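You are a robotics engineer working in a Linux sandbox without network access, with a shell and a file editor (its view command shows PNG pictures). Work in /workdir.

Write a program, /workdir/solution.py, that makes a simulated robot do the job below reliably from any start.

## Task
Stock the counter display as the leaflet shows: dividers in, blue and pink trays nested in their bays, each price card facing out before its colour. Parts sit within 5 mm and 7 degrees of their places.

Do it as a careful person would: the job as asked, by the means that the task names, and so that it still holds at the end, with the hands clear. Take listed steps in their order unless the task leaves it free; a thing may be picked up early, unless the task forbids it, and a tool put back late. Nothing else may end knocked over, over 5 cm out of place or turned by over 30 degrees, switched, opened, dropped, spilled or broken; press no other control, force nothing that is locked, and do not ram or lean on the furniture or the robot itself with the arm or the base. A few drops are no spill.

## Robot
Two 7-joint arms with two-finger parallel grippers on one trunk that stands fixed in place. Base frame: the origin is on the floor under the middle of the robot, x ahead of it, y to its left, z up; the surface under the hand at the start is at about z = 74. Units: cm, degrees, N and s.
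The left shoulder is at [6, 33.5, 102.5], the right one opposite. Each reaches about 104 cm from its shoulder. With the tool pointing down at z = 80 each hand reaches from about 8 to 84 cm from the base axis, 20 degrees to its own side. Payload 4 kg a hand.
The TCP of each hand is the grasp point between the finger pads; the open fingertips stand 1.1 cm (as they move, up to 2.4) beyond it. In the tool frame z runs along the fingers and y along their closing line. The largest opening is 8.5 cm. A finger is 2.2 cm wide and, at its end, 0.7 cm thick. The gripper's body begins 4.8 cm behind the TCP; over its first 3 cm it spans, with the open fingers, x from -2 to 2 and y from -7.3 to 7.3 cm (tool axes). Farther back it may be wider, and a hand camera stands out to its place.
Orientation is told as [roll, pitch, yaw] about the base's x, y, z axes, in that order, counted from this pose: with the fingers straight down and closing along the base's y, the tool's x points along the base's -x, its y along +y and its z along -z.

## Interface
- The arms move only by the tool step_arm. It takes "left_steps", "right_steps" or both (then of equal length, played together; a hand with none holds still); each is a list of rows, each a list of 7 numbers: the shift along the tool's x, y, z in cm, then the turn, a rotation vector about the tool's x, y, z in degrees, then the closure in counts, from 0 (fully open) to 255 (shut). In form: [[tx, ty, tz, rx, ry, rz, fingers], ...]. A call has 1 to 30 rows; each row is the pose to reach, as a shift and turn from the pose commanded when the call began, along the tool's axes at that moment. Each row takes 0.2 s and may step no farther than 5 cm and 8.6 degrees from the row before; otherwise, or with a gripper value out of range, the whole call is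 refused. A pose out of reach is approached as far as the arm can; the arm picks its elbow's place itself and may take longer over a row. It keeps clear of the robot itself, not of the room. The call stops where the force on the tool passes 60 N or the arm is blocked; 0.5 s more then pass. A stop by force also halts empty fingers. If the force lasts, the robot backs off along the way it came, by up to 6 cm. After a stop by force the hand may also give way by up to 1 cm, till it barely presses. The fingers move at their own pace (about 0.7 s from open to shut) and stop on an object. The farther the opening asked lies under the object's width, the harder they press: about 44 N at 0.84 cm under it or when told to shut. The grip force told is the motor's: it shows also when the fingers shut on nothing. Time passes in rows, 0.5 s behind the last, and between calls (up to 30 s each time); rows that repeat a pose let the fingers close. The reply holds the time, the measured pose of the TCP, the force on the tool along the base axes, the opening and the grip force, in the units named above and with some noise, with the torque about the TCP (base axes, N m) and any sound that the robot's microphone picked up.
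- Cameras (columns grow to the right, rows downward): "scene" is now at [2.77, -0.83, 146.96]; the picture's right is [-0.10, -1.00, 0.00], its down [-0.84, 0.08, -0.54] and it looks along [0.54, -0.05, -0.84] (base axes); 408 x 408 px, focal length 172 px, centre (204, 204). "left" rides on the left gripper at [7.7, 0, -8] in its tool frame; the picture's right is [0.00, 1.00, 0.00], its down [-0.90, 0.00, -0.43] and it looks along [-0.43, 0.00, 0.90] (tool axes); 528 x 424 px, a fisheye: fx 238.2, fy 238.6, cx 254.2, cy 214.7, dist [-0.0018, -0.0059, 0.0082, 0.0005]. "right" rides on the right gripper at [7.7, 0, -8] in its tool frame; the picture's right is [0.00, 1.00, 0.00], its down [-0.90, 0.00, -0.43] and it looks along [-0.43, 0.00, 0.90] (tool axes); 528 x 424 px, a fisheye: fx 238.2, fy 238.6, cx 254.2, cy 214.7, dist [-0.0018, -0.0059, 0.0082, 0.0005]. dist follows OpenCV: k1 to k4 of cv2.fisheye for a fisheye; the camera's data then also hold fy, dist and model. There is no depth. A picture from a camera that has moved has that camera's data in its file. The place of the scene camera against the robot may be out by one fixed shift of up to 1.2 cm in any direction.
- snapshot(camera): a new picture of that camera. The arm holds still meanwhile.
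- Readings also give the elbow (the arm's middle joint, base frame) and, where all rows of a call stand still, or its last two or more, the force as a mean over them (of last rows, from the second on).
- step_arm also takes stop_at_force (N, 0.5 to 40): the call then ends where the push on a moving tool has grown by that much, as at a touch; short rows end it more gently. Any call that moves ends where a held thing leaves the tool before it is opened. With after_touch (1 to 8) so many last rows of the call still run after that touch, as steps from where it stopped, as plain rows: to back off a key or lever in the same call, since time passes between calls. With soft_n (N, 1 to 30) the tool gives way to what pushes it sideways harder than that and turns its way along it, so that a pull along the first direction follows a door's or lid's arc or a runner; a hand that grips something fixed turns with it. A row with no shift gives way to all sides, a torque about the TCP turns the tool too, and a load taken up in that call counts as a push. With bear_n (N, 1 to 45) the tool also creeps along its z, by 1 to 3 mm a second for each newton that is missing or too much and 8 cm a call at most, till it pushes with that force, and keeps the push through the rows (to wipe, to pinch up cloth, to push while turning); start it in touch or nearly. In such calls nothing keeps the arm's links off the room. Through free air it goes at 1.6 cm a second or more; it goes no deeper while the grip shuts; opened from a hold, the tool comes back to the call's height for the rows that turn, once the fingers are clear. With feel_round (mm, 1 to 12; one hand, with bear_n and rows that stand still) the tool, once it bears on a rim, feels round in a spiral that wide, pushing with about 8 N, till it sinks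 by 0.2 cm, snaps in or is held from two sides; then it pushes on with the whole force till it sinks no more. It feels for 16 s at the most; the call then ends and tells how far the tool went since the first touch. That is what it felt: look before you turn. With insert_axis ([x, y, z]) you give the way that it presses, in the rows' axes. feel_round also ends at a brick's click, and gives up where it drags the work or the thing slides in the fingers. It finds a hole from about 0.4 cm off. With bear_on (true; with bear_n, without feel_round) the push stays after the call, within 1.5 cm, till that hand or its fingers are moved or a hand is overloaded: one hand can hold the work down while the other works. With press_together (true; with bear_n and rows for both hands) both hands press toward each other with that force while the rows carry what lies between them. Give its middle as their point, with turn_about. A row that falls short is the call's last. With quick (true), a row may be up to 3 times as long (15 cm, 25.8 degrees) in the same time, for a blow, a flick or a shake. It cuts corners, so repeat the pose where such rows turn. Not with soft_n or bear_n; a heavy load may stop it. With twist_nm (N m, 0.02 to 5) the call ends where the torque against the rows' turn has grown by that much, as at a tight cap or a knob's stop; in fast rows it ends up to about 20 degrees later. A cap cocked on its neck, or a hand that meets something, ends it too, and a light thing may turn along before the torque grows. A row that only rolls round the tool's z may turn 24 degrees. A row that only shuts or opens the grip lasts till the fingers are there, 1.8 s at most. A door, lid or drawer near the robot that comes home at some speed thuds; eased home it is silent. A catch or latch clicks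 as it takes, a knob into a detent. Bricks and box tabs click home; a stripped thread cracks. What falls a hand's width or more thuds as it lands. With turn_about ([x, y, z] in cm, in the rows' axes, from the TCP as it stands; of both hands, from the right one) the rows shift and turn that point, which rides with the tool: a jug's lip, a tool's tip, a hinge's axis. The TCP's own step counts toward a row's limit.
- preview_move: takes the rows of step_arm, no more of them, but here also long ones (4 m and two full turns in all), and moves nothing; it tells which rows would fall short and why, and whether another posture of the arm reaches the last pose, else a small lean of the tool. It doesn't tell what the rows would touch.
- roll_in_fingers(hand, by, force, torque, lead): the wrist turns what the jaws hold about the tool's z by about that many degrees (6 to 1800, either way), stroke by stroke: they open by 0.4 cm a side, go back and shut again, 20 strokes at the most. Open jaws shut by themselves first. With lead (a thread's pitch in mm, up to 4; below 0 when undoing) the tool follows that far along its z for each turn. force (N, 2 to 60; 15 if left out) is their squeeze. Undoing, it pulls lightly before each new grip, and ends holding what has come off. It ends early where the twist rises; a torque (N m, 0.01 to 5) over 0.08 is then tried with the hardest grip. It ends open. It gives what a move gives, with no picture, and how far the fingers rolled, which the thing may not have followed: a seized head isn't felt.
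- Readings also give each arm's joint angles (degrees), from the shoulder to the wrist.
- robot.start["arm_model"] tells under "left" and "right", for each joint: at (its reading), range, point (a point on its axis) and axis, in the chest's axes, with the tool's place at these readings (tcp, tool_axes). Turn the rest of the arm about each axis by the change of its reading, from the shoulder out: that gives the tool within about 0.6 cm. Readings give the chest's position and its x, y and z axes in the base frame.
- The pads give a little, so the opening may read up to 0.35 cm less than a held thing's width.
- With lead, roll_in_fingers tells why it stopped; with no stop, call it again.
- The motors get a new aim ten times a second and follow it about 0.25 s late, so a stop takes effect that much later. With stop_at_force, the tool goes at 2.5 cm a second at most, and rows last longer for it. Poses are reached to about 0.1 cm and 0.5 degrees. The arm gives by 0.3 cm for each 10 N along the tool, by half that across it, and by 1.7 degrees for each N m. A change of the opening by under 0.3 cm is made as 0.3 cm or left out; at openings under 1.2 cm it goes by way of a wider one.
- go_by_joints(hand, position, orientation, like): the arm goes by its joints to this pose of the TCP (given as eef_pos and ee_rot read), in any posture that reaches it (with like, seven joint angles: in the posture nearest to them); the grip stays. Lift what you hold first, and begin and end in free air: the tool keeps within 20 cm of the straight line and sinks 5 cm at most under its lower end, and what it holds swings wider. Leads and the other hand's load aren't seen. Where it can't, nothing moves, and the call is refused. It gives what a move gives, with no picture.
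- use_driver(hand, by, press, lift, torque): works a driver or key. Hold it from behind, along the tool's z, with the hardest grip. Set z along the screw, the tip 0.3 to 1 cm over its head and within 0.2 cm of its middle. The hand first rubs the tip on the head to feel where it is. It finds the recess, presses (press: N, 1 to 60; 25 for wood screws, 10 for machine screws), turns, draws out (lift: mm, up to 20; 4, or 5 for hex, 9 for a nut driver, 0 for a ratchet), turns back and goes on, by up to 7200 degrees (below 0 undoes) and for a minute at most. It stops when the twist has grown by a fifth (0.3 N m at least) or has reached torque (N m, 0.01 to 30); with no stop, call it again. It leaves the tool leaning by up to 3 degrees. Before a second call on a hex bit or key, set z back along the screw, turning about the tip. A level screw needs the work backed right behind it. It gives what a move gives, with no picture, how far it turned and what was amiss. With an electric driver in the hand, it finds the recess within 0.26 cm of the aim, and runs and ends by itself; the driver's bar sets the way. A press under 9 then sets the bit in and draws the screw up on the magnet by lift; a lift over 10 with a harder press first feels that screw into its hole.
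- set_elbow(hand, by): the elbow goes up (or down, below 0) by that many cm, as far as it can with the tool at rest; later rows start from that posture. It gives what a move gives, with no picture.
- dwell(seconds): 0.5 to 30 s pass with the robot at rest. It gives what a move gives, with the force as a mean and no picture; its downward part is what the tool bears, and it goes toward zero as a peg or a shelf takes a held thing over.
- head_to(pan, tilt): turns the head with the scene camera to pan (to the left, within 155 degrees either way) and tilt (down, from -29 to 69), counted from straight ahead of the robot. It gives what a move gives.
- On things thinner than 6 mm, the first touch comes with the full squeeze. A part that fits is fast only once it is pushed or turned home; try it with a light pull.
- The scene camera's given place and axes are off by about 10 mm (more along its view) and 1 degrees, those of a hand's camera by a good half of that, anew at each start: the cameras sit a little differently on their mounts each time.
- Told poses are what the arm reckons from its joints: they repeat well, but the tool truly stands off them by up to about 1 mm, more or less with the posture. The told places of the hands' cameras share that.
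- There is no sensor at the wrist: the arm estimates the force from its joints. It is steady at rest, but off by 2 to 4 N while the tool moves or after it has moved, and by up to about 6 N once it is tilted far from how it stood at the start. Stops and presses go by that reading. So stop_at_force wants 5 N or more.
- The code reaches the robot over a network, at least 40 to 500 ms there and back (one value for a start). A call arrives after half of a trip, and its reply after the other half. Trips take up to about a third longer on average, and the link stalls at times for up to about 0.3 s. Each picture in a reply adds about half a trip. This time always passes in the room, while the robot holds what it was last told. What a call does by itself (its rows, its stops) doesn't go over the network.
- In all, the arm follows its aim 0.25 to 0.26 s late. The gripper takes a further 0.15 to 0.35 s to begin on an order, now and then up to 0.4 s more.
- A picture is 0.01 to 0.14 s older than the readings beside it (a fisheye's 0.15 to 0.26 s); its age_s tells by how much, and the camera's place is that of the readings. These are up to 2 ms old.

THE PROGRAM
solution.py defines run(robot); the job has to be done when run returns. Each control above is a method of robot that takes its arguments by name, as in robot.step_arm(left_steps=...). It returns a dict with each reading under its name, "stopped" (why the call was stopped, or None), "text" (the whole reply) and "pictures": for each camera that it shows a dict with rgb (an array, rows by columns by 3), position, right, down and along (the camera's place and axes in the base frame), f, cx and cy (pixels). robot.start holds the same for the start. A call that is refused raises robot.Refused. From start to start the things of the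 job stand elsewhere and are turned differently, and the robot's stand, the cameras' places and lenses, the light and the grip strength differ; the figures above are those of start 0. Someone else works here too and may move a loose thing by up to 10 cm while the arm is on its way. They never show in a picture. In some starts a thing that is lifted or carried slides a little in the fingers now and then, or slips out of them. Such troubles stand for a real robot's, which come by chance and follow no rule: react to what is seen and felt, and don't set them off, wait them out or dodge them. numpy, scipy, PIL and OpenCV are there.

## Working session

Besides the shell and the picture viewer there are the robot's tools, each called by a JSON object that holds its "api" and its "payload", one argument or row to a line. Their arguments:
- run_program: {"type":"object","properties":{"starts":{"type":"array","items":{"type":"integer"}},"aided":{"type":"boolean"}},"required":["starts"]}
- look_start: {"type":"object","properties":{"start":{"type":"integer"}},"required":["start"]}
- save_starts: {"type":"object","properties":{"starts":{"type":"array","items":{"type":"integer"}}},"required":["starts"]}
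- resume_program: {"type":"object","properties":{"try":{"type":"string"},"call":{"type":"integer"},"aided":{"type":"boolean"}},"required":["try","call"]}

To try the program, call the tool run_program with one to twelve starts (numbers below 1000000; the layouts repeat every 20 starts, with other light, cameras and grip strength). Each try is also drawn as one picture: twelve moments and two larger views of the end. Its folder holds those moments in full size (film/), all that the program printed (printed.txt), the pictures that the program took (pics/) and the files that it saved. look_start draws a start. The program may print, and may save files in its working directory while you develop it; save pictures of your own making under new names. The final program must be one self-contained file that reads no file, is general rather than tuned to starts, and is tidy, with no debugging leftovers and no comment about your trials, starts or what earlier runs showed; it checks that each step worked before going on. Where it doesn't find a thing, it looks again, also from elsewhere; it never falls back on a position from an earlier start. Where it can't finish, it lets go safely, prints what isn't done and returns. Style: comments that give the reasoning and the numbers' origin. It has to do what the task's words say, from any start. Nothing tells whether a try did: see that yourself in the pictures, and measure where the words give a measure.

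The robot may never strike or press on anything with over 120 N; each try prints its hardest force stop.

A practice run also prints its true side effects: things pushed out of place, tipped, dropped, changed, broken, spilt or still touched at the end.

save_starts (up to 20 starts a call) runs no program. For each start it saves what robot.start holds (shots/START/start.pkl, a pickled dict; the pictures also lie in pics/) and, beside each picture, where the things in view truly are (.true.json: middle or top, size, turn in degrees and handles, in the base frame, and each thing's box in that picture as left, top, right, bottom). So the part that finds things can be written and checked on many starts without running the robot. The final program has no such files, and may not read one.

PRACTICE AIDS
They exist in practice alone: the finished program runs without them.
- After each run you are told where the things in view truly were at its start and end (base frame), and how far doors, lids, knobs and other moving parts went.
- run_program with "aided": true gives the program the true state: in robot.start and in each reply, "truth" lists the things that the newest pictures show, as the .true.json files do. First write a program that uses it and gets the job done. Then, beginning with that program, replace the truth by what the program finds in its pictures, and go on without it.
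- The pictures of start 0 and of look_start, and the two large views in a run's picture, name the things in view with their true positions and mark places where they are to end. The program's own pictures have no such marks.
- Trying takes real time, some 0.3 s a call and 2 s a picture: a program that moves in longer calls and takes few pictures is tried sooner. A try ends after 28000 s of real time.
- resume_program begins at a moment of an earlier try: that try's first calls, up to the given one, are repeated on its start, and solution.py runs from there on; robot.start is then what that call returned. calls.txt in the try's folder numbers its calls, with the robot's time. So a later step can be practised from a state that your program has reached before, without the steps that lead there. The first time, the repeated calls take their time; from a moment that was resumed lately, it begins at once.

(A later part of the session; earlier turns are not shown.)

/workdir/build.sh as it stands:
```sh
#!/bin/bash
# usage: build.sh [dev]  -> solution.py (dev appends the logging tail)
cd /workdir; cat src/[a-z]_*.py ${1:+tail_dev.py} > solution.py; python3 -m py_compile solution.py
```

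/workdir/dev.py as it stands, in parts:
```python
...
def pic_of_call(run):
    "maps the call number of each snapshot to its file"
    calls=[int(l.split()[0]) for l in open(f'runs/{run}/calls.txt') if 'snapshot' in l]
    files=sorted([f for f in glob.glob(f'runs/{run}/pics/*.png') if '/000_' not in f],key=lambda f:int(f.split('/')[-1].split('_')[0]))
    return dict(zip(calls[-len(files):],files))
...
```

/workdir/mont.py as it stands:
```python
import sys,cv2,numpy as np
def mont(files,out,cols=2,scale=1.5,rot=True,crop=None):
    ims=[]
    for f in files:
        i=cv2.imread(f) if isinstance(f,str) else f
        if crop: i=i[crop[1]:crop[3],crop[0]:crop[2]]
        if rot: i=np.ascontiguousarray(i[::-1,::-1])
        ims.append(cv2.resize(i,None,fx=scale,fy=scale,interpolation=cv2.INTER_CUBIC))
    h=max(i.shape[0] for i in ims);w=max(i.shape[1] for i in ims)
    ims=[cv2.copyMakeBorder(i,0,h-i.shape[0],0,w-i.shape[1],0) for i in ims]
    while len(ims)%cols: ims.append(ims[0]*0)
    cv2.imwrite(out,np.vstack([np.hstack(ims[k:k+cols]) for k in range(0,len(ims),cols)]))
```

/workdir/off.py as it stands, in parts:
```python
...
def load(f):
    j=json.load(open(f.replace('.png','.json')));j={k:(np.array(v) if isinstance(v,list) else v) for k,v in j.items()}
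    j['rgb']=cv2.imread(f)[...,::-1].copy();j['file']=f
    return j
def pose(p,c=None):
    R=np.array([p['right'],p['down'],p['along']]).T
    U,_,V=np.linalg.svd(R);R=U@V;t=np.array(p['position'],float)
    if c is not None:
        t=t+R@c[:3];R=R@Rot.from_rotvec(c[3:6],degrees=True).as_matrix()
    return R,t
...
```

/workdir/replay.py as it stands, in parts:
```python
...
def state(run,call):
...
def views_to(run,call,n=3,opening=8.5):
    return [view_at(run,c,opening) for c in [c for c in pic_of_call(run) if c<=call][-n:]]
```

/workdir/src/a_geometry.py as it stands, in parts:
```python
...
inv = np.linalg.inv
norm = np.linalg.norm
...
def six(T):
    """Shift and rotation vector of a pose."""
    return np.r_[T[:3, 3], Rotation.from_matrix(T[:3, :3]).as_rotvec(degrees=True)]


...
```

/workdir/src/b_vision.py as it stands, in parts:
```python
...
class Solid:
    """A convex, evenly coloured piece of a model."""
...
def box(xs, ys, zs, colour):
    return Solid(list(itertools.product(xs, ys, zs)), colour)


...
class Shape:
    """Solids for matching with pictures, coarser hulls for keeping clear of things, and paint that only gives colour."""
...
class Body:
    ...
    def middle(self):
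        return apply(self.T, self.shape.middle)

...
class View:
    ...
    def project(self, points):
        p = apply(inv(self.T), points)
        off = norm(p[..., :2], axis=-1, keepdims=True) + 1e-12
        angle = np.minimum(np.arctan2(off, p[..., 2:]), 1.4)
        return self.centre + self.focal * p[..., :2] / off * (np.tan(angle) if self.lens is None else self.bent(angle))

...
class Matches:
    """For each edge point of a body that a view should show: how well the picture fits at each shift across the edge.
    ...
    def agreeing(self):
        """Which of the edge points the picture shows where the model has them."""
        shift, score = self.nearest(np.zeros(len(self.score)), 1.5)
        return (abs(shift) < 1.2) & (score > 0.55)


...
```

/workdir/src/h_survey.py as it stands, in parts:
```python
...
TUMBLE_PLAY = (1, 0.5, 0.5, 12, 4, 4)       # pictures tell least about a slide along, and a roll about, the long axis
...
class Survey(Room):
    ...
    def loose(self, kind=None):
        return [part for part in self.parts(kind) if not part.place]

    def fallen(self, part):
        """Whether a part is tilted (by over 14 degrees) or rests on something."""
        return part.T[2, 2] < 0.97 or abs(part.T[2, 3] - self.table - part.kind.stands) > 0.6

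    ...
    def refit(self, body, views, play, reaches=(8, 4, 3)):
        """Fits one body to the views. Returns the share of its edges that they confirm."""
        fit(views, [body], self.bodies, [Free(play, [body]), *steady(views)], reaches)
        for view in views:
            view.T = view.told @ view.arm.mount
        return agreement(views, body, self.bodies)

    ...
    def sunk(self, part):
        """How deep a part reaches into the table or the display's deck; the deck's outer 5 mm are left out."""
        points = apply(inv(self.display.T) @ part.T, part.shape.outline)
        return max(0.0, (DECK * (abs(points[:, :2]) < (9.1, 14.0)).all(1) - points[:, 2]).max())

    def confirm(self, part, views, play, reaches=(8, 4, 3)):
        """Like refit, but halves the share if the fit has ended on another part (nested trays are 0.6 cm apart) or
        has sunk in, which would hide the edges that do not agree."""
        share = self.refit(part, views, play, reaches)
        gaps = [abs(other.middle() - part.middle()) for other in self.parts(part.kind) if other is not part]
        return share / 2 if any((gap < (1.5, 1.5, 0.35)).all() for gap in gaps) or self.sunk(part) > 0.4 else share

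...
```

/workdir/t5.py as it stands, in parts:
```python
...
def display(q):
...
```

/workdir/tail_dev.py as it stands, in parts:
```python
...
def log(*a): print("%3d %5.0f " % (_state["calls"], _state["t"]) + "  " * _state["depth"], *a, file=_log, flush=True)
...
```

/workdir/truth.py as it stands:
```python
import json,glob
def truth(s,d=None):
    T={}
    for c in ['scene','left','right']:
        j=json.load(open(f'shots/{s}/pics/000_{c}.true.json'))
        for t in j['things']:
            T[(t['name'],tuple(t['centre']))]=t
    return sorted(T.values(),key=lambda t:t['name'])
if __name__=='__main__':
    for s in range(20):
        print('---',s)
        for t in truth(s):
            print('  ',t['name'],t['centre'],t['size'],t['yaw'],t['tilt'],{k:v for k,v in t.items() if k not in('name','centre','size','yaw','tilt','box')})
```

```bash
cd /workdir && cat tail_dev.py replay.py t91.py t92.py
```

```text
# ---- development logging
import functools, time as _time, pickle as _pickle
np.set_printoptions(precision=2, suppress=True, linewidth=200)
_log = open("log.txt", "w"); _state = dict(calls=0, t=0, depth=0, truth=[], trace=[])
def log(*a): print("%3d %5.0f " % (_state["calls"], _state["t"]) + "  " * _state["depth"], *a, file=_log, flush=True)
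def _fmt(x):
    if isinstance(x, Body): return "%s%s" % (x.name, six(x.T))
    if isinstance(x, Arm): return x.name
    if isinstance(x, Place): return "place%s" % x.seat[:3, 3]
    if isinstance(x, Kind): return x.name
    if isinstance(x, np.ndarray): return str(six(x)[:3]) if x.shape == (4, 4) else str(x)
    if isinstance(x, (list, tuple)): return "[%d]" % len(x) if len(x) > 5 or any(isinstance(v, View) for v in x) else "(" + ", ".join(map(_fmt, x)) + ")"
    if isinstance(x, float): return "%.2f" % x
    return str(x)
def _wrap(cls, name, after=None, before=False):
    f = getattr(cls, name)
    @functools.wraps(f)
    def g(self, *a, **k):
        if before: log(name, *map(_fmt, a))
        _state["depth"] += 1
        try: r = f(self, *a, **k)
        except Exception as e:
            _state["depth"] -= 1; log(name, "RAISED", repr(e)); raise
        _state["depth"] -= 1
        if after: after(self, r, *a, **k)
        return r
    setattr(cls, name, g)
DROPS = []     # (word, index of the step_arm call while holding, fraction of its rows)
def _inject(f, k):
    job = _state.get("job"); arm = job and job.arm
    if not (arm and arm.holds() and arm.name + "_steps" in k):
        if not (arm and arm.holds()): _state["held"] = 0
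        return f(**k)
    _state["held"] = _state.get("held", 0) + 1
    if not (DROPS and DROPS[0][0] in job.part.name and DROPS[0][1] == _state["held"]): return f(**k)
    rows = k[arm.name + "_steps"]; i = int(DROPS.pop(0)[2] * len(rows)); rows = rows + rows[-1:] * 4
    rows = rows[:i] + [r[:6] + [215] for r in rows[i:i + 3]]
    f(**{**k, arm.name + "_steps": rows[:30]}); _state["calls"] += 1
    r = f(**{arm.name + "_steps": [[0] * 6 + [255]] * 4}); r["stopped"] = "INJECTED drop"
    return r
class _Robot:
    def __init__(s, r): s._r = r; s.start = r.start; s.Refused = r.Refused
    def __getattr__(s, n):
        f = getattr(s._r, n)
        def g(**k):
            r = _inject(f, k) if n == "step_arm" else f(**k); _state["calls"] += 1; _state["t"] = r.get("time", _state["t"])
            if "left_joint angles" in r: _state["trace"].append((_state["calls"], n, {k: v for k, v in r.items() if k.startswith(("left_", "right_"))}))
            if r.get("truth"): _state["truth"] = r["truth"]
            odd = [l for l in r["text"].split("\n") if any(w in l for w in ("sound", "heard", "thud", "reach", "short"))]
            if n == "set_elbow": return r
            if n == "preview_move": "every row" in r["text"] or log("  preview", r["text"][:130])
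            elif r["stopped"] or odd: log("!!", (r["stopped"] or "")[:90], odd, "" if "as much as was asked" in (r["stopped"] or "") else r["text"].replace("\n", " | "))
            return r
        return g
def _true(body):
    c = apply(body.T, (body.shape.outline.min(0) + body.shape.outline.max(0)) / 2)
    T = [t for t in _state["truth"] if body.name.split()[-1] in t["name"]]
    if not T: return ""
    t = min(T, key=lambda t: norm(c - t["centre"])); return "true-est %s yaw %s tilt %s" % (np.array(t["centre"]) - c, t["yaw"], t["tilt"])
_wrap(Survey, "refit", lambda s, r, b, v, *a: log("refit", _fmt(b), len(v), "share %.2f" % r, _true(b)))
_wrap(Survey, "calibrate", lambda s, r, *a: (log("calibrate", r, _fmt(s.display), [six(x.mount) for x in s.arms]), _pickle.dump((s.display.T, {x.name: x.mount for x in s.arms}), open("cal.pkl", "wb"))))
_wrap(Job, "choose", lambda s, r, *a: log("choose", _fmt((r.part, r.arm, r.part.kind.grasps.index(r.grasp), r.place, r.cost)) if isinstance(r, Move) else "stroke " + _fmt((r.part, r.arm, r.course[1], r.course[2])) + " yaw %.0f -> %.0f" % (yaw_and_tilt(r.course[1])[0], yaw_and_tilt(r.course[2])[0])))
_wrap(Job, "settle", lambda s, r, p, *a: log("filled", np.array(s.part.miss(s.seat(p, s.part.T)))))
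_wrap(Job, "carry_out"); _wrap(Job, "recover", before=True)
_wrap(Job, "workable", lambda s, r, m, d: (r and not d) or log("workable by detour" if r else "not workable", d, m.arm.name, m.start[:2, 3], m.part.kind.grasps.index(m.grasp)))
_wrap(Job, "push", lambda s, r, k: log("pushed", s.arm.tool[:3, 3], s.arm.joints.round()))
_wrap(Job, "locate", lambda s, r, p, v: log("located" if p in s.bodies else "NOT located", p.name, p.middle(), "up", p.T[2, :3], _true(p)))
_wrap(Job, "ledge", lambda s, r, *a: log("ledge", r is not None and apply(inv(s.top.T) @ r, (0, 0, 2.3))))
_wrap(Job, "head_lead", lambda s, r, *a: log("head_lead %.2f" % r))
def _keep(name):
    f = getattr(Job, name)
    def g(s, place):
        _state["job"] = s
        _state.setdefault("states", {})[_state["calls"]] = dict(action=name, place=s.places.index(place), table=s.table, mounts=[a.mount for a in s.arms], asked=[a.asked for a in s.arms], arm=s.arm and s.arm.name, home=s.home,
            bodies=[(b.name, b.T, getattr(b, "place", None) and s.places.index(b.place) + 1, b is s.part, b in s.lost) for b in s.bodies + s.lost])
        _pickle.dump(_state["states"], open("states.pkl", "wb"))
        return f(s, place)
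    setattr(Job, name, g)
_keep("advance"); _keep("recover")
_wrap(Job, "shift_part", lambda s, r, goal, *a, **k: log("shift", r, "off", six(inv(goal) @ s.part.T), "z %.2f" % (s.part.T[2, 3] - s.table), "open", s.arm.opening, "j", s.arm.joints.round()))
_wrap(Job, "free_hand", before=True); _wrap(Survey, "review", before=True); _wrap(Survey, "overview", before=True)
_wrap(Survey, "faces_out", lambda s, r, *a: log("faces_out", r))
_mh = Job.measure
def _measure(s, views, play, frame, *a):
    arm, part = s.arm, s.part
    T0, D0 = part.T, s.display.T; _state["fits"] = 0
    _state.setdefault("measures", []).append(dict(call=_state["calls"], play=play, frame=frame, part=part.number, stack=[b.number for b in (a[0] if a else [])], views=[(v.arm.name, v.T, [(h.T, x.opening) for h, x in zip(v.hiding, s.arms)]) for v in views],
        bodies=[(b.name, b.number, b.T, getattr(b, "place", None) and s.places.index(b.place) + 1) for b in s.bodies], truth=_state["truth"]))
    try: return _mh(s, views, play, frame, *a)
    finally: log("held:" if arm and arm.holds() else "seated:", six(inv(frame) @ part.T @ inv(T0) @ frame), "D", six(inv(D0) @ s.display.T)[[0, 1, 2, 5]], "share %.2f/%.2f" % (_ag(views[-1:], part, s.bodies), _ag(views, s.display, s.bodies)), "fits", _state["fits"], _true(part), "" if arm and arm.holds() else "est %s" % apply(inv(s.display.T) @ part.T, (0, 0, 0)))
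Job.measure = _measure
_wrap(Job, "slide_tray", before=True); _wrap(Arm, "unwind", lambda s, r, T: log("unwound", s.name, s.joints.round(), s.tool[:3, 3], s.stopped)); _wrap(Job, "set_down", before=True)
_wrap(Job, "release_height", lambda s, r, *a: s.arm and s.arm.holds() and log("short", r))
_ag = agreement
_fit = fit
def fit(*a):
    _state["fits"] = _state.get("fits", 0) + 1
    return _fit(*a)
_run = run
def run(robot):
    t = _time.process_time()
    try: _run(_Robot(robot))
    finally: log("cpu", _time.process_time() - t); _pickle.dump(_state["trace"], open("trace.pkl", "wb")); _pickle.dump(_state.get("measures"), open("measures.pkl", "wb"))
from dev import *
class R0:
    class Refused(Exception): pass
    start=pickle.load(open('shots/0/start.pkl','rb'))
def measures(run): return pickle.load(open(f'runs/{run}/measures.pkl','rb'))
def rebuild(run,m):
    job=Job(R0);K={k.name:k for k in job.kinds};S={'display':DISPLAY,'walls':Shape([box((0,1),(0,1),(-9,-8),UNKNOWN)],1),'table':TOP,'stand':STAND,'leaflet':LEAFLET,'carton':CARTON,'block':BLOCK};B={}
    for name,num,T,pl in m['bodies']:
        b=Part(K[name],T) if name in K else Body(S[name],T,name)
        if pl: b.place=job.places[pl-1]
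        B[num]=b;job.bodies.append(b)
    job.display=job.bodies[0];job.table=job.display.T[2,3];job.part=B[m['part']]
    P=pic_of_call(run);calls=[c for c in P if c<=m['call']][-len(m['views']):];V=[]
    for c,(an,T,hid) in zip(calls,m['views']):
        v=view_at(run,c);v.T=T;v.hiding=[Body(gripper_shape(o),h) for h,o in hid];V.append(v)
    return job,V,[B[n] for n in m['stack']]
def err(part,m):
    c=apply(part.T,(part.shape.outline.min(0)+part.shape.outline.max(0))/2)
    T=[t for t in m['truth'] if part.name.split()[-1] in t['name']]
    return np.array(min(T,key=lambda t:norm(c-t['centre']))['centre'])-c if T else np.zeros(3)
def at(run,call): 
    m=[m for m in measures(run) if m['call']==call][0];return (m,*rebuild(run,m))
def state(run,call):
    S=pickle.load(open(f'runs/{run}/states.pkl','rb'))[call]
    job=Job(R0);K={k.name:k for k in job.kinds};shapes=dict(display=DISPLAY,table=TOP,stand=STAND,leaflet=LEAFLET,carton=CARTON,block=BLOCK)
    for name,T,pl,cur,lost in S['bodies']:
        b=Part(K[name],T) if name in K else Body(shapes[name],T,name)
        if pl: b.place=job.places[pl-1]
        if cur: job.part=b
        (job.lost if lost else job.bodies).append(b)
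    job.display,job.top=job.bodies[:2];job.table=S['table']
    return job
def views_to(run,call,n=3,opening=8.5):
    return [view_at(run,c,opening) for c in [c for c in pic_of_call(run) if c<=call][-n:]]
from t90 import *
job,place=mstate('057_start613',336);d=job.loose(place.kind)[0]
def spots(xs,ys,yaws,clear):
    S=[flat(x,y,0,yaw)@Divider.lying for x in xs for y in ys for yaw in yaws]
    o=carried(job.display.T@np.array(S),d.shape.outline)
    ins=apply(inv(job.top.T),o)[...,0].min(1)>2
    g=job.gaps(o,0,[d,job.top]);return [s for s,k in zip(S,ins&(g>clear)) if k]
print([tuple(s.seat[:2,3]) for s in job.free_spots(d)])
tk=list(job.takings(d,d.T));print([(a.name,d.kind.grasps.index(g)) for _,a,g,_ in tk])
for clear in(3.5,2.5,2):
    S=spots(range(-24,23,3),range(-60,61,3),range(0,180,30),clear);print(clear,len(S))
    t=time.time();good=[]
    for s in S[::1+len(S)//150]:
        M=job.moves(d,Place(d.kind,s),tk)
        for m in M[:1]:
            keep=d.T;d.T=m.seat;rk=job.rake(d);d.T=keep
            good.append((tuple(map(int,s[:2,3])),round(m.cost,1),bool(rk)))
    print(time.time()-t,len(good),good[:30])
from t90 import *
for run,call in(('057_start613',296),('057_start613',336),('050_start600',176)):
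    job,place=mstate(run,call)
    if call==176: job.loose(place.kind)[0].T=pose((51.17,-1.34,74.83),(76.78,-68.48,-61.85))
    t=time.time()
    for k in range(5):
        s=job.choose(place)
        if isinstance(s,Move):
            print('  move',s.arm.name,s.part.name,s.place.seat[:3,3],s.place is place);s.part.T=s.seat
            if s.place is place: break
        else: print('  stroke',s.arm.name,six(s.goal));s.part.T=s.goal
    print(run,call,time.time()-t)
```

```bash
cd /workdir && grep -v -E "preview|not workable|as much as|shift True|faces_out|calibrate|overview" runs/060_start622/log.txt | awk '$1>=225 && $1<=400' | cut -c1-170 | head -70; python3 -c "
import pickle;print([(c,s['action']) for c,s in pickle.load(open('runs/060_start622/states.pkl','rb')).items()]);print([(c,s['action']) for c,s in pickle.load(open('runs/060_start623/states.pkl','rb')).items()])"
```

```text
229   509  pushed [32.9  63.17 87.26] [-36.  32.  24. 102. -20.  59. -19.]
229   509  review [32.88 61.31 76.43]
240   529    refit blue tray[33.47 45.94 73.95 -0.24 -0.07  1.55] 3 share 0.97 
240   529    refit divider[ 32.82  61.35  73.94  -0.06  -0.28 179.23] 3 share 0.96 
244   534  choose (divider[29.64  1.32 73.93  0.07  0.06 92.39], right, 0, place[  0.  -12.8   2.2], 5.27)
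247   542    refit divider[29.62  1.31 73.93 -0.02 -0.03 92.39] 1 share 1.00 
259   565    held: [-0.03  0.01  0.01  0.01  0.33  0.01] D [-0.06 -0.04 -0.01 -0.06] share 0.94/0.84 fits 1  
262   569    held: [ 0.05  0.    0.04  0.   -1.22  0.  ] D [ 0.   -0.01  0.05 -0.02] share 0.80/0.84 fits 2  
262   569    short 0.0
268   579      seated: [-0.03 -0.05 -0.02 -0.13  0.03  0.1 ] D [ 0.02  0.03 -0.02 -0.03] share 0.98/0.85 fits 1  est [  0.01 -12.78   2.2 ]
268   579    filled [0.02 0.18]
272   586  choose (divider[ 34.19   1.99  73.96   0.08  -0.38 -91.61], left, 0, place[0.  0.  2.2], 4.64)
272   586  will drop [('divider', 2, 0.8626885445638618)]
275   590    refit divider[ 34.16   1.97  73.97  -0.01  -0.28 -91.66] 1 share 0.99 
282   607    !! INJECTED drop [] time: 606.8 | left_eef_pos: [41.8, 2.61, 85.36] | left_ee_rot: [0.0, 0.1, 88.3] | left_contact_force: [-1.8, 0.0, 0.7] | left_mean force:
282   607  carry_out RAISED Trouble('the divider slipped out of the fingers')
282   607  recover place[0.  0.  2.2]
282   607    free_hand
285   616    unwound left [-30.  -4.   3. 104.   0.  80.  93.] [ 29.95  48.07 107.98] None
285   616    review [41.8   2.61 76.43]
296   639      refit divider[42.14  3.09 73.93 -0.07  0.08 88.35] 3 share 0.10 
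296   639        refit divider[ 47.68   3.84  77.3   85.54 -67.07 -53.6 ] 3 share 0.37 
296   639        refit divider[ 47.35   3.72  76.34  83.91 -66.04 -54.16] 3 share 0.78 
296   639        refit divider[ 46.99   3.72  76.66  60.7  -48.05 -65.11] 3 share 0.76 
296   639        refit divider[ 47.01   3.7   76.47  62.43 -49.4  -64.38] 3 share 0.82 
296   639        refit divider[ 46.97   3.67  76.53  70.42 -55.36 -61.3 ] 3 share 0.52 
296   639        refit divider[ 47.08   3.76  76.4   61.3  -48.05 -65.18] 3 share 0.58 
296   639        refit divider[ 47.06   4.31  77.12  68.8  -53.63 -62.26] 3 share 0.61 
296   639        refit divider[ 47.08   3.71  76.2   62.02 -48.93 -64.65] 3 share 0.60 
296   639        refit divider[ 46.86   4.11  76.77  64.03 -49.9  -64.26] 3 share 0.75 
296   639        refit divider[ 47.03   3.68  76.36  61.41 -48.96 -64.6 ] 3 share 0.69 
296   639        refit divider[ 46.93   3.75  76.72  61.68 -48.01 -65.16] 3 share 0.80 
296   639        refit divider[ 46.85   4.34  76.62  60.04 -48.89 -64.9 ] 3 share 0.62 
296   639        refit divider[ 42.16   2.5   77.09 -81.51  64.05 -55.76] 3 share 0.75 
296   639        refit divider[ 42.15   2.49  77.02 -80.57  63.3  -56.29] 3 share 0.70 
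296   639        refit divider[ 42.14   2.49  77.03 -80.47  63.2  -56.4 ] 3 share 0.66 
296   639        refit divider[ 42.15   2.49  77.02 -80.57  63.3  -56.29] 3 share 0.70 
296   639        refit divider[ 42.16   2.5   77.1  -81.53  64.07 -55.75] 3 share 0.75 
296   639        refit divider[ 42.14   2.49  77.03 -80.4   63.14 -56.41] 3 share 0.70 
296   639        refit divider[ 42.16   2.5   77.09 -81.43  63.99 -55.81] 3 share 0.74 
296   639        refit divider[ 42.14   2.49  77.01 -80.26  63.04 -56.47] 3 share 0.70 
296   639        refit divider[  41.78    2.4    79.3  -100.55   79.18  -39.42] 3 share 0.25 
296   639        refit divider[ 42.14   2.49  77.01 -80.3   63.07 -56.45] 3 share 0.70 
296   639        refit divider[ 42.15   2.49  77.04 -80.79  63.47 -56.17] 3 share 0.69 
296   639        refit divider[ 42.02   2.52  77.28 -81.26  63.05 -58.35] 3 share 0.65 
296   639        refit divider[41.77  3.1  75.75  3.05  2.24 89.5 ] 3 share 0.27 
296   639        refit divider[41.77  2.62 76.3  10.63  7.46 92.13] 3 share 0.07 
296   639        refit divider[42.42  2.77 77.47 -3.84 11.46 93.78] 3 share 0.30 
296   639        refit divider[42.4   2.33 77.76  2.57 20.58 95.68] 3 share 0.25 
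296   639        refit divider[ 43.01   3.38  82.18 115.2  128.03 -17.42] 3 share 0.27 
296   639        refit divider[ 42.17   3.26  83.67 113.94 127.15 -14.45] 3 share 0.29 
296   639        refit divider[ 41.42   4.82  83.9  113.07 114.77   1.48] 3 share 0.18 
296   639        refit divider[ 41.93   3.14  84.04 110.96 128.8  -11.96] 3 share 0.30 
296   639        refit divider[ 47.56   3.88  77.87  88.98 -69.67 -51.6 ] 3 share 0.52 
296   639        refit divider[ 47.36   3.81  76.31  88.48 -69.34 -52.05] 3 share 0.80 
296   639        refit divider[ 46.73   5.46  79.21  80.41 -69.68 -47.75] 3 share 0.43 
296   639        refit divider[ 46.98   3.69  76.28  61.46 -48.24 -64.96] 3 share 0.49 
296   639        refit divider[ 47.43   3.69  78.12  83.76 -74.54 -50.38] 3 share 0.32 
296   639        refit divider[ 47.05   3.78  77.    66.39 -52.2  -62.94] 3 share 0.66 
296   639        refit divider[ 46.85   4.27  76.65  59.79 -47.13 -65.63] 3 share 0.58 
296   639        refit divider[ 47.     3.72  76.73  63.09 -49.95 -64.13] 3 share 0.81 
296   639        refit divider[ 46.63   3.6   75.93  53.81 -42.21 -67.81] 3 share 0.86 
296   639        refit divider[ 47.14   3.73  76.34  63.93 -50.09 -64.05] 3 share 0.52 
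296   639        refit divider[ 46.91   3.43  76.37  58.94 -46.4  -65.86] 3 share 0.68 
296   639        refit divider[ 47.12   3.71  76.34  63.06 -50.49 -63.74] 3 share 0.57 
296   639        refit divider[ 42.16   2.5   77.09 -81.54  64.08 -55.74] 3 share 0.75 
296   639        refit divider[ 42.15   2.49  77.02 -80.57  63.3  -56.29] 3 share 0.70 
296   639        refit divider[ 43.05   2.73  76.97 -79.32  62.64 -57.36] 3 share 0.34 
296   639        refit divider[ 42.14   2.49  77.04 -80.39  63.11 -56.43] 3 share 0.71 
296   639        refit divider[ 42.16   2.5   77.1  -81.63  64.14 -55.7 ] 3 share 0.68 
[(76, 'advance'), (88, 'recover'), (128, 'advance'), (157, 'advance'), (189, 'advance'), (221, 'advance'), (242, 'advance'), (268, 'advance'), (282, 'recover'), (310, 'advance'), (379, 'recover'), (408, 'advance'), (478, 'recover'), (508, 'advance'), (575, 'recover'), (602, 'advance'), (672, 'recover'), (702, 'advance'), (770, 'recover'), (797, 'advance'), (866, 'recover'), (896, 'advance'), (965, 'recover'), (994, 'advance')]
[(77, 'advance'), (103, 'advance'), (132, 'advance'), (146, 'recover'), (164, 'advance'), (190, 'advance'), (198, 'recover'), (224, 'advance'), (251, 'advance'), (268, 'recover'), (283, 'advance'), (308, 'advance'), (340, 'advance'), (369, 'advance'), (399, 'advance'), (428, 'advance'), (447, 'recover'), (473, 'advance'), (477, 'recover'), (505, 'advance'), (509, 'recover'), (533, 'advance'), (537, 'recover'), (560, 'advance'), (564, 'recover'), (587, 'advance'), (591, 'recover'), (614, 'advance'), (618, 'recover'), (645, 'advance'), (649, 'recover'), (672, 'advance')]
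```

```bash
cd /workdir && grep -v -E "preview|not workable|as much as|shift True|faces_out|calibrate|overview" runs/060_start622/log.txt | awk '$1>=297 && $1<=380' | cut -c1-170 | grep -v "share 0.[0-6]" | head -40; cat > t93.py <<'E'
from replay import *
run='060_start622'
job=state(run,310);V=views_to(run,308,6)
print([c for c in pic_of_call(run) if 280<c<312])
import PIL.Image as I
ims=[]
d=[p for p in job.loose() if job.fallen(p)][0];print(six(d.T),six(inv(job.display.T)@d.T))
for v in V:
    c=v.project(d.middle()[None])[0].astype(int);im=np.pad(v.rgb,((150,150),(150,150),(0,0)))[c[1]+30:c[1]+270,c[0]+30:c[0]+270]
    ims.append(cv2.resize(im,None,fx=2,fy=2))
I.fromarray(np.vstack([np.hstack(ims[:3]),np.hstack(ims[3:])]).astype(np.uint8)).save('v/s622.png')
E
python3 t93.py
```

```text
308   694        refit divider[ 46.91   3.69  76.73  60.45 -47.58 -65.28] 6 share 0.76 
308   694      located divider [44.6   3.12 77.5 ] up [0.   0.95 0.31] 
312   706  choose (divider[ 32.82  61.35  73.94  -0.06  -0.28 179.23], left, 0, place[0.  0.  2.2], 5.07)
315   710    refit divider[ 32.81  61.31  73.95  -0.06  -0.27 179.17] 1 share 1.00 
328   737    held: [-0.01  0.01 -0.14 -0.   -0.23  0.  ] D [0.03 0.04 0.04 0.14] share 0.98/0.81 fits 1  
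331   741    held: [ 0.07  0.   -0.16 -0.   -0.42 -0.  ] D [ 0.01  0.02  0.02 -0.01] share 0.76/0.77 fits 2  
331   741    short 0.0
333   746    shift False off [-0.03 -0.11  2.02 -0.33  0.47 -0.11] z 4.15 open 0.29 j [ 26.  43. -14.  88.  12.  51. 136.]
337   749    held: [-0.11  0.01  0.12 -0.    1.24  0.  ] D [-0.01 -0.05  0.01  0.02] share 0.94/0.81 fits 1  
340   752    held: [ 0.11  0.   -0.21 -0.   -1.22  0.  ] D [0.01 0.02 0.01 0.  ] share 0.70/0.77 fits 2  
340   752    short 0.0
342   757    shift False off [-0.01 -0.08  2.09 -0.13  0.1   0.16] z 4.24 open 0.29 j [ 26.  43. -15.  88.  12.  50. 135.]
346   760    held: [-0.11  0.03  0.27 -0.01  1.65  0.01] D [-0.03 -0.02  0.01 -0.01] share 0.93/0.82 fits 1  
349   764    held: [ 0.07  0.03 -0.22 -0.   -0.99  0.02] D [ 0.02  0.02 -0.01 -0.02] share 0.81/0.75 fits 2  
349   764    short 0.0
351   768    shift False off [-0.05  0.01  2.   -0.23  0.16 -0.54] z 4.14 open 0.29 j [ 26.  43. -16.  89.  14.  49. 134.]
355   772    held: [-0.07  0.04  0.21  0.    2.26  0.03] D [-0.01 -0.02  0.    0.03] share 0.93/0.81 fits 1  
358   775    held: [ 0.08 -0.   -0.16 -0.   -0.58 -0.  ] D [ 0.    0.03 -0.01 -0.02] share 0.80/0.80 fits 2  
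358   775    short 0.0
360   780    shift False off [-0.04 -0.15  2.09 -0.04  0.14 -0.17] z 4.22 open 0.29 j [ 27.  42. -15.  90.  15.  48. 132.]
364   783    held: [-0.11  0.01  0.12 -0.    0.41  0.01] D [0.   0.   0.   0.01] share 0.93/0.81 fits 1  
367   786    held: [ 0.08 -0.01 -0.08 -0.   -0.15 -0.01] D [ 0.02 -0.   -0.01 -0.01] share 0.84/0.77 fits 2  
367   786    short 0.0
369   791    shift False off [-0.01 -0.04  2.08 -0.15  0.2   0.13] z 4.21 open 0.29 j [ 26.  42. -16.  91.  16.  48. 131.]
373   794    held: [-0.06 -0.    0.12 -0.    0.22 -0.01] D [-0.05 -0.03  0.02 -0.02] share 0.94/0.82 fits 1  
376   797    held: [ 0.06 -0.01 -0.13 -0.   -0.13 -0.01] D [ 0.01  0.04 -0.01  0.07] share 0.84/0.81 fits 2  
376   797    short 0.0
378   802    shift False off [ 0.02 -0.04  2.12 -0.35  0.1  -0.12] z 4.25 open 0.29 j [ 26.  42. -17.  91.  17.  48. 130.]
379   803  carry_out RAISED Trouble('the divider does not go into its place')
379   803  recover place[0.  0.  2.2]
379   803    free_hand
[288, 292, 296, 299, 304, 308]
[ 46.915   3.685  76.726  60.446 -47.579 -65.285] [ -1.104   0.646   2.776  60.474 -47.446 -65.105]
```

View /workdir/v/s622.png

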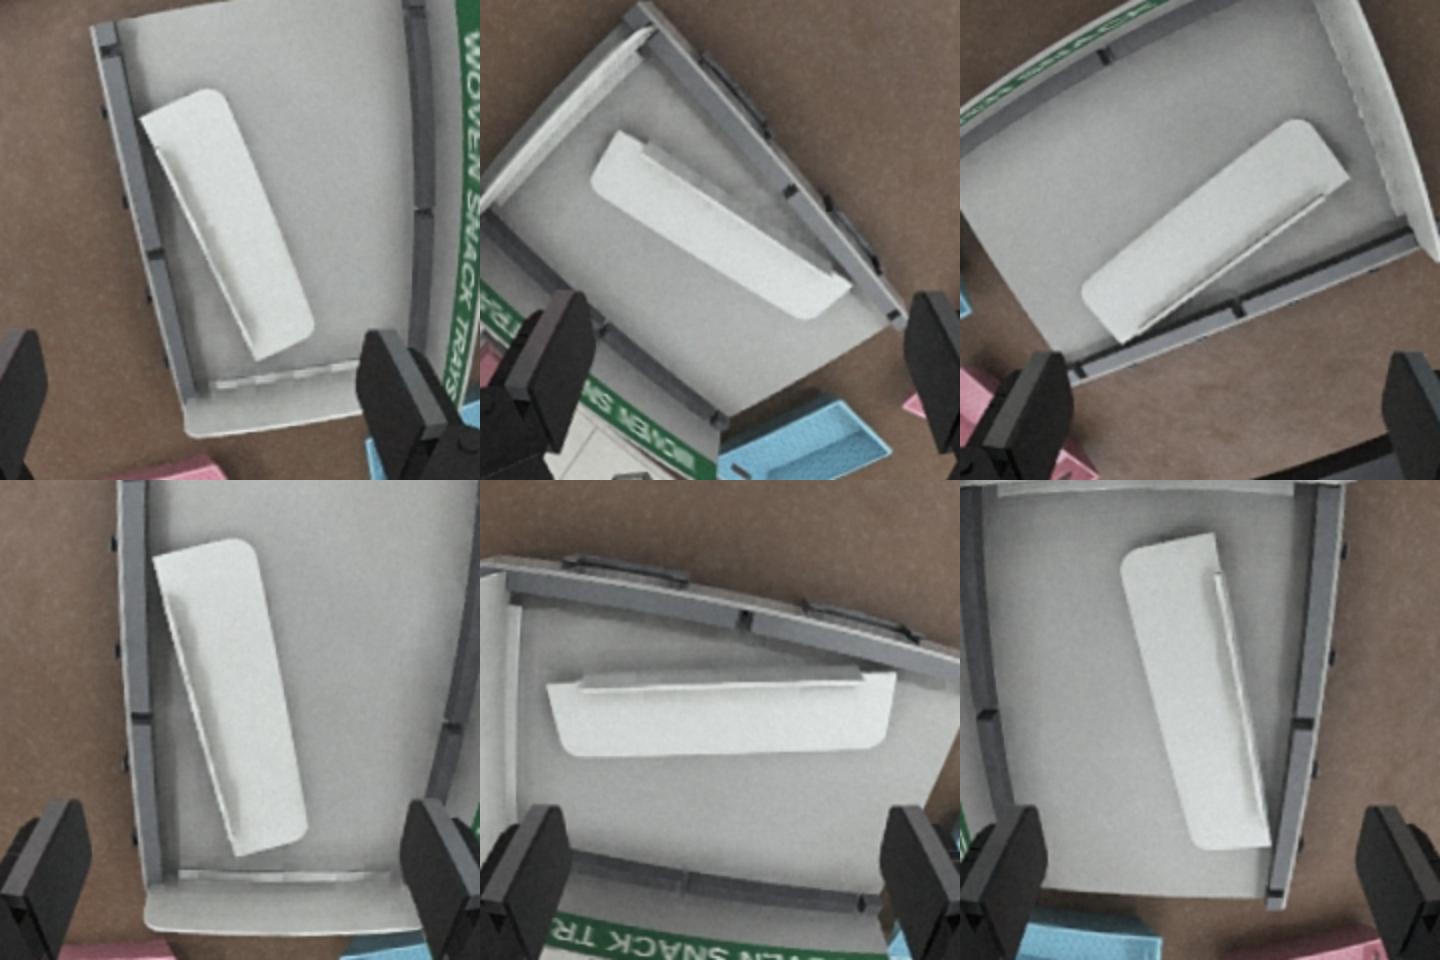

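```bash
cd /workdir && ./build.sh dev && cat dev.py | head -40; cat > t93.py <<'E'
from replay import *
run='060_start622'
job=state(run,310);V=views_to(run,308,6)
import PIL.Image as I
d=[p for p in job.loose() if job.fallen(p)][0];job.bodies.remove(d);wrong=d.T
right=pose((42.16,2.5,77.09),(-81.51,64.05,-55.76))
rows=[]
for T in (wrong,right):
    d.T=T;s=job.confirm(d,V,TUMBLE_PLAY,(5,5,4,3));M=[Matches(v,d,job.bodies,3) for v in V]
    print(s,six(d.T),d.T[2,:3],[(int(m.agreeing().sum()),len(m.points)) for m in M],job.sunk(d))
ims=[]
for v,m in zip(V,M):
    c=v.project(d.middle()[None])[0].astype(int);im=np.pad(v.rgb,((150,150),(150,150),(0,0)))[c[1]+60:c[1]+240,c[0]+60:c[0]+240]
    im=cv2.resize(im,None,fx=2.5,fy=2.5,interpolation=cv2.INTER_CUBIC).clip(0,255).astype(np.uint8).copy()
    for p,ok in zip(v.project(m.points),m.agreeing()): cv2.circle(im,tuple(((p-c+90+.5)*2.5).astype(int)),1,(0,200,0) if ok else (255,0,0),-1)
    ims.append(im)
I.fromarray(np.vstack([np.hstack(ims[:3]),np.hstack(ims[3:])])).save('v/s622.png')
E
python3 t93.py
```

```text
import glob,json,pickle,time
for f in sorted(glob.glob('src/[a-y]_*.py')): exec(compile(open(f).read(),f,'exec'))
import off
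from mont import mont
np.set_printoptions(precision=3,suppress=True,linewidth=170)
class FakeArm:
    def __init__(s,name): s.name=name;s.mount=np.eye(4)
def draw(view,bodies,scene=(),k=2,crop=None,allpts=False):
    im=cv2.resize(view.rgb[...,::-1].astype('u1'),None,fx=k,fy=k,interpolation=cv2.INTER_CUBIC)
    for b in bodies:
        m=Matches(view,b,[*bodies,*scene],3);ok=m.agreeing()
        for p,o in zip(view.project(m.points),ok):
            q=((p+0.5)*k-0.5);cv2.circle(im,(int(q[0]*16),int(q[1]*16)),18,(0,255,0) if o else (0,0,255),-1,cv2.LINE_AA,4)
    if crop is not None:
        c=(view.project(np.array(crop[0],float))*k).astype(int);h=crop[1]
        im=cv2.copyMakeBorder(im,h,h,h,h,0);c=np.clip(c,0,np.array(im.shape[1::-1])-2*h);im=im[c[1]:c[1]+2*h,c[0]:c[0]+2*h]
    return im
from truth import truth
def rviews(run,pat='*_[lr]*.png',skip0=True,arms=None):
    arms=arms or {n:FakeArm(n) for n in('left','right')};V=[]
    for f in sorted(glob.glob(f'runs/{run}/pics/{pat}')):
        if skip0 and '/000_' in f: continue
        v=View(off.load(f),arms['left' if 'left' in f else 'right']);v.file=f
        v.hiding=[Body(gripper_shape(8.5),v.told@inv(CAMERA))];V.append(v)
    return V
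def show(C): print('   ',' | '.join('%.2f (%.1f %.1f %.0f)'%(s,T[0,3],T[1,3],heading(T)) for s,T in C))
def cviews(run):
    DT,M=pickle.load(open(f'runs/{run}/cal.pkl','rb'));arms={n:FakeArm(n) for n in M}
    for n in M: arms[n].mount=M[n]
    return rviews(run,arms=arms),Body(DISPLAY,DT,'display')
def pic_of_call(run):
    "maps the call number of each snapshot to its file"
    calls=[int(l.split()[0]) for l in open(f'runs/{run}/calls.txt') if 'snapshot' in l]
    files=sorted([f for f in glob.glob(f'runs/{run}/pics/*.png') if '/000_' not in f],key=lambda f:int(f.split('/')[-1].split('_')[0]))
    return dict(zip(calls[-len(files):],files))
def view_at(run,call,opening=8.5):
    DT,M=pickle.load(open(f'runs/{run}/cal.pkl','rb'));f=pic_of_call(run)[call];a=FakeArm('left' if 'left' in f else 'right');a.mount=M[a.name]
    v=View(off.load(f),a);v.file=f;v.tool=v.told@inv(CAMERA);v.hiding=[Body(gripper_shape(opening),v.tool)];return v
def disp(run): return Body(DISPLAY,pickle.load(open(f'runs/{run}/cal.pkl','rb'))[0],'display')
0.38729281767955803 [ 46.674   3.628  75.998  54.423 -42.585 -67.584] [-0.002  0.903  0.43 ] [(96, 117), (118, 152), (149, 174), (91, 116), (114, 149), (133, 197)] 0.9740206899885786
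0.6446140797285835 [ 42.116   2.496  77.057 -80.714  63.449 -56.164] [-0.002 -0.993 -0.119] [(83, 150), (147, 189), (117, 180), (91, 150), (175, 257), (147, 253)] 0.016725721818394046
```

View /workdir/v/s622.png

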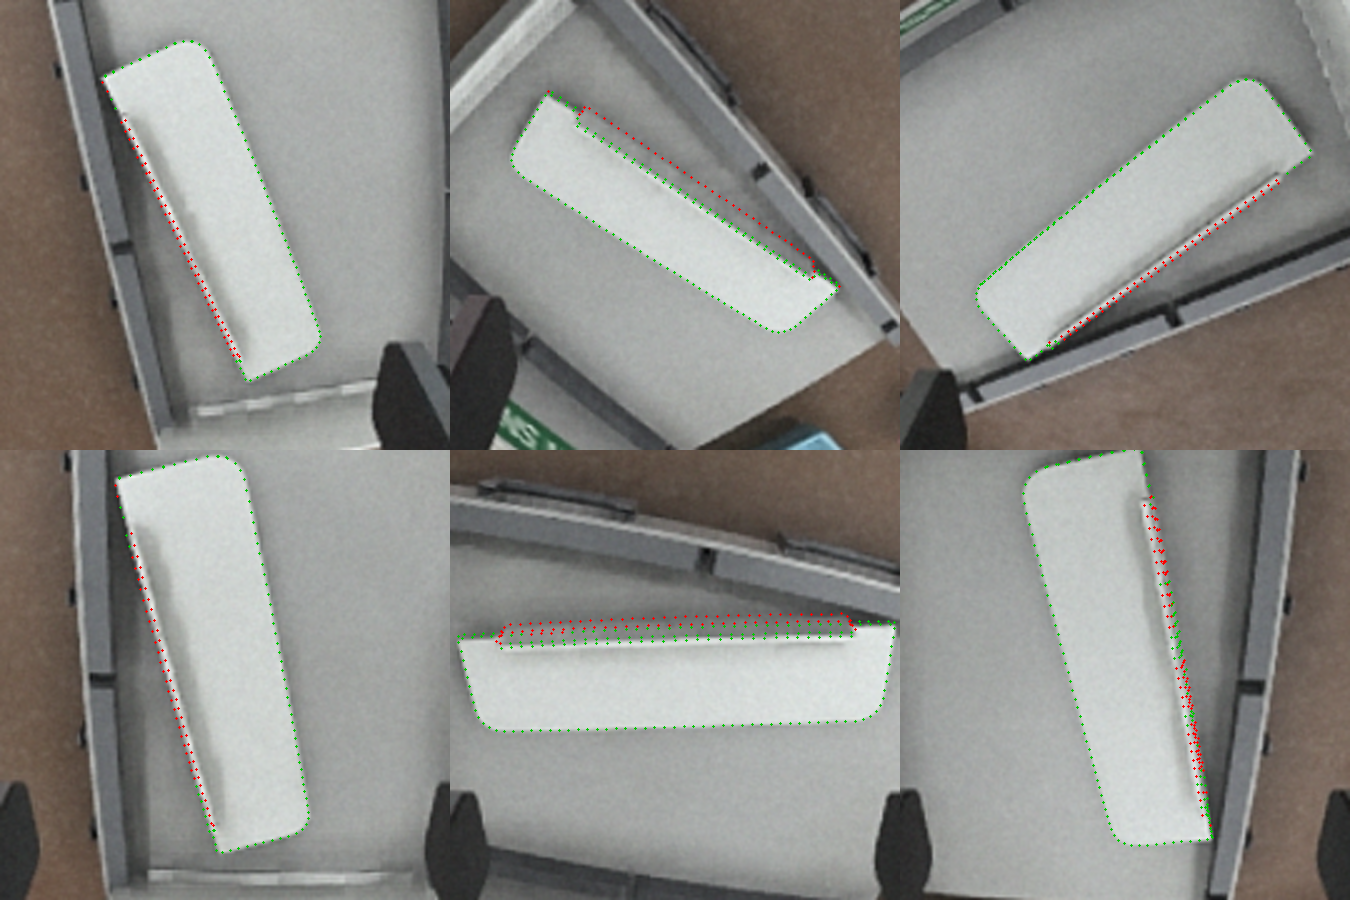

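```bash
cd /workdir && cat > t94.py <<'E'
from replay import *
import re
def shape(mode):
    outline = (9.45, 0), (9.45, 4), (9.15, 4.7), (8.45, 5)
    W=(205, 203, 198);G=(170, 168, 162)
    plate = Solid([(side * x, y, z) for side in (-1, 1) for y in (-0.15, 0.15) for x, z in outline], W)
    foot=lambda c,h=0.2:box((-7.5, 7.5), (-0.9, 0.9), (0, h), c)
    if mode==0: return Shape([plate,foot(G)],0.45)
    if mode==1: return Shape([plate,foot(W)],0.45)
    if mode==2: return Shape([plate,foot(W)],0.45,paint=[box((-7.5, 7.5), (-0.9, 0.9), (0.2, 0.21), G)])
    if mode==3: return Shape([plate,foot(W,0.25)],0.45,paint=[box((-7.5, 7.5), (-0.9, 0.9), (0.25, 0.26), G)])
    if mode==4: return Shape([plate,foot(W,0.3)],0.45)
SH=[shape(m) for m in range(5)]
cases=[('060_start622',308,310,pose((42.16,2.5,77.09),(-81.51,64.05,-55.76))),('060_start622',308,310,None)]
for f in sorted(glob.glob('runs/0[56]*_start6*/log.txt')):
    run=f.split('/')[1]
    if not os.path.exists(f'runs/{run}/cal.pkl') if (os:=__import__('os')) else 0: continue
    S=sorted(pickle.load(open(f'runs/{run}/states.pkl','rb')))
    for l in open(f):
        if ' located divider' in l and 'NOT' not in l:
            c=int(l.split()[0]);n=[s for s in S if s>=c]
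            if n and run!='060_start622': cases.append((run,c,n[0],None))
for run,c,s,T in cases[:22]:
  try:
    job=state(run,s);V=views_to(run,c,6)
    D=[p for p in job.loose() if p.name=='divider' and job.fallen(p)] or [p for p in job.loose() if p.name=='divider']
    d=min(D,key=lambda p:sum(norm(p.middle()-v.T[:3,3]) for v in V));job.bodies.remove(d);T=d.T if T is None else T
    out=[]
    for sh in SH:
        d.shape=sh;d.T=T;out.append(job.refit(d,V,TUMBLE_PLAY,(4,3)))
    print(run,c,T[2,:3].round(2),round(d.middle()[2],1),np.round(out,2),flush=True)
  except Exception as e: print(run,c,repr(e))
E
timeout 550 python3 t94.py
```

```text
060_start622 308 [-0.   -0.99 -0.14] 76.7 [0.71 0.71 0.71 0.79 0.79]
060_start622 308 [0.   0.95 0.31] 77.4 [0.69 0.7  0.68 0.57 0.61]
050_start600 174 [-0.    0.99 -0.13] 74.6 [0.91 0.95 0.94 0.95 0.95]
050_start602 117 [-0.1   0.03  0.99] 79.6 [0.8  0.77 0.79 0.83 0.76]
050_start603 120 [ 0.08 -0.    1.  ] 79.5 [0.78 0.74 0.78 0.76 0.71]
054_start606 151 [-0.08  0.02  1.  ] 79.4 [0.74 0.71 0.74 0.73 0.7 ]
054_start606 223 [ 0.07  0.98 -0.18] 77.5 [0.83 0.89 0.84 0.85 0.86]
054_start607 114 [-0.24 -0.97 -0.04] 78.7 [0.88 0.89 0.89 0.92 0.91]
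054_start607 125 [-0.24 -0.97 -0.04] 78.7 [0.88 0.9  0.88 0.94 0.94]
054_start607 135 [-0.24 -0.97 -0.04] 78.7 [0.89 0.9  0.89 0.94 0.93]
054_start608 205 [ 0.21  0.96 -0.18] 76.5 [0.99 1.   1.   0.99 0.99]
054_start609 114 [ 0.   -0.57 -0.82] 76.2 [0.99 0.99 0.99 0.99 0.96]
054_start610 147 [ 0.07  0.97 -0.21] 77.5 [0.9  0.91 0.91 0.89 0.89]
054_start611 114 [0.1  0.07 0.99] 79.7 [0.8  0.8  0.8  0.8  0.79]
054_start611 185 [0.11 0.05 0.99] 79.8 [0.76 0.76 0.76 0.75 0.75]
057_start612 141 [ 0.15 -0.01  0.99] 77.9 [0.88 0.9  0.87 0.87 0.88]
057_start612 211 [ 0.26 -0.96  0.11] 77.2 [0.98 0.97 0.98 0.98 0.98]
057_start613 227 [-0.08  0.02  1.  ] 79.6 [0.82 0.81 0.83 0.84 0.81]
057_start613 294 [-0.   -0.99 -0.14] 74.7 [0.99 1.   1.   0.99 0.99]
057_start614 113 [0.08 0.17 0.98] 79.6 [0.66 0.67 0.67 0.65 0.66]
059_start617 203 [-0.09  0.02  1.  ] 79.5 [0.81 0.79 0.82 0.82 0.79]
059_start617 268 [-0.1   0.04  0.99] 79.5 [0.84 0.82 0.83 0.83 0.79]
```

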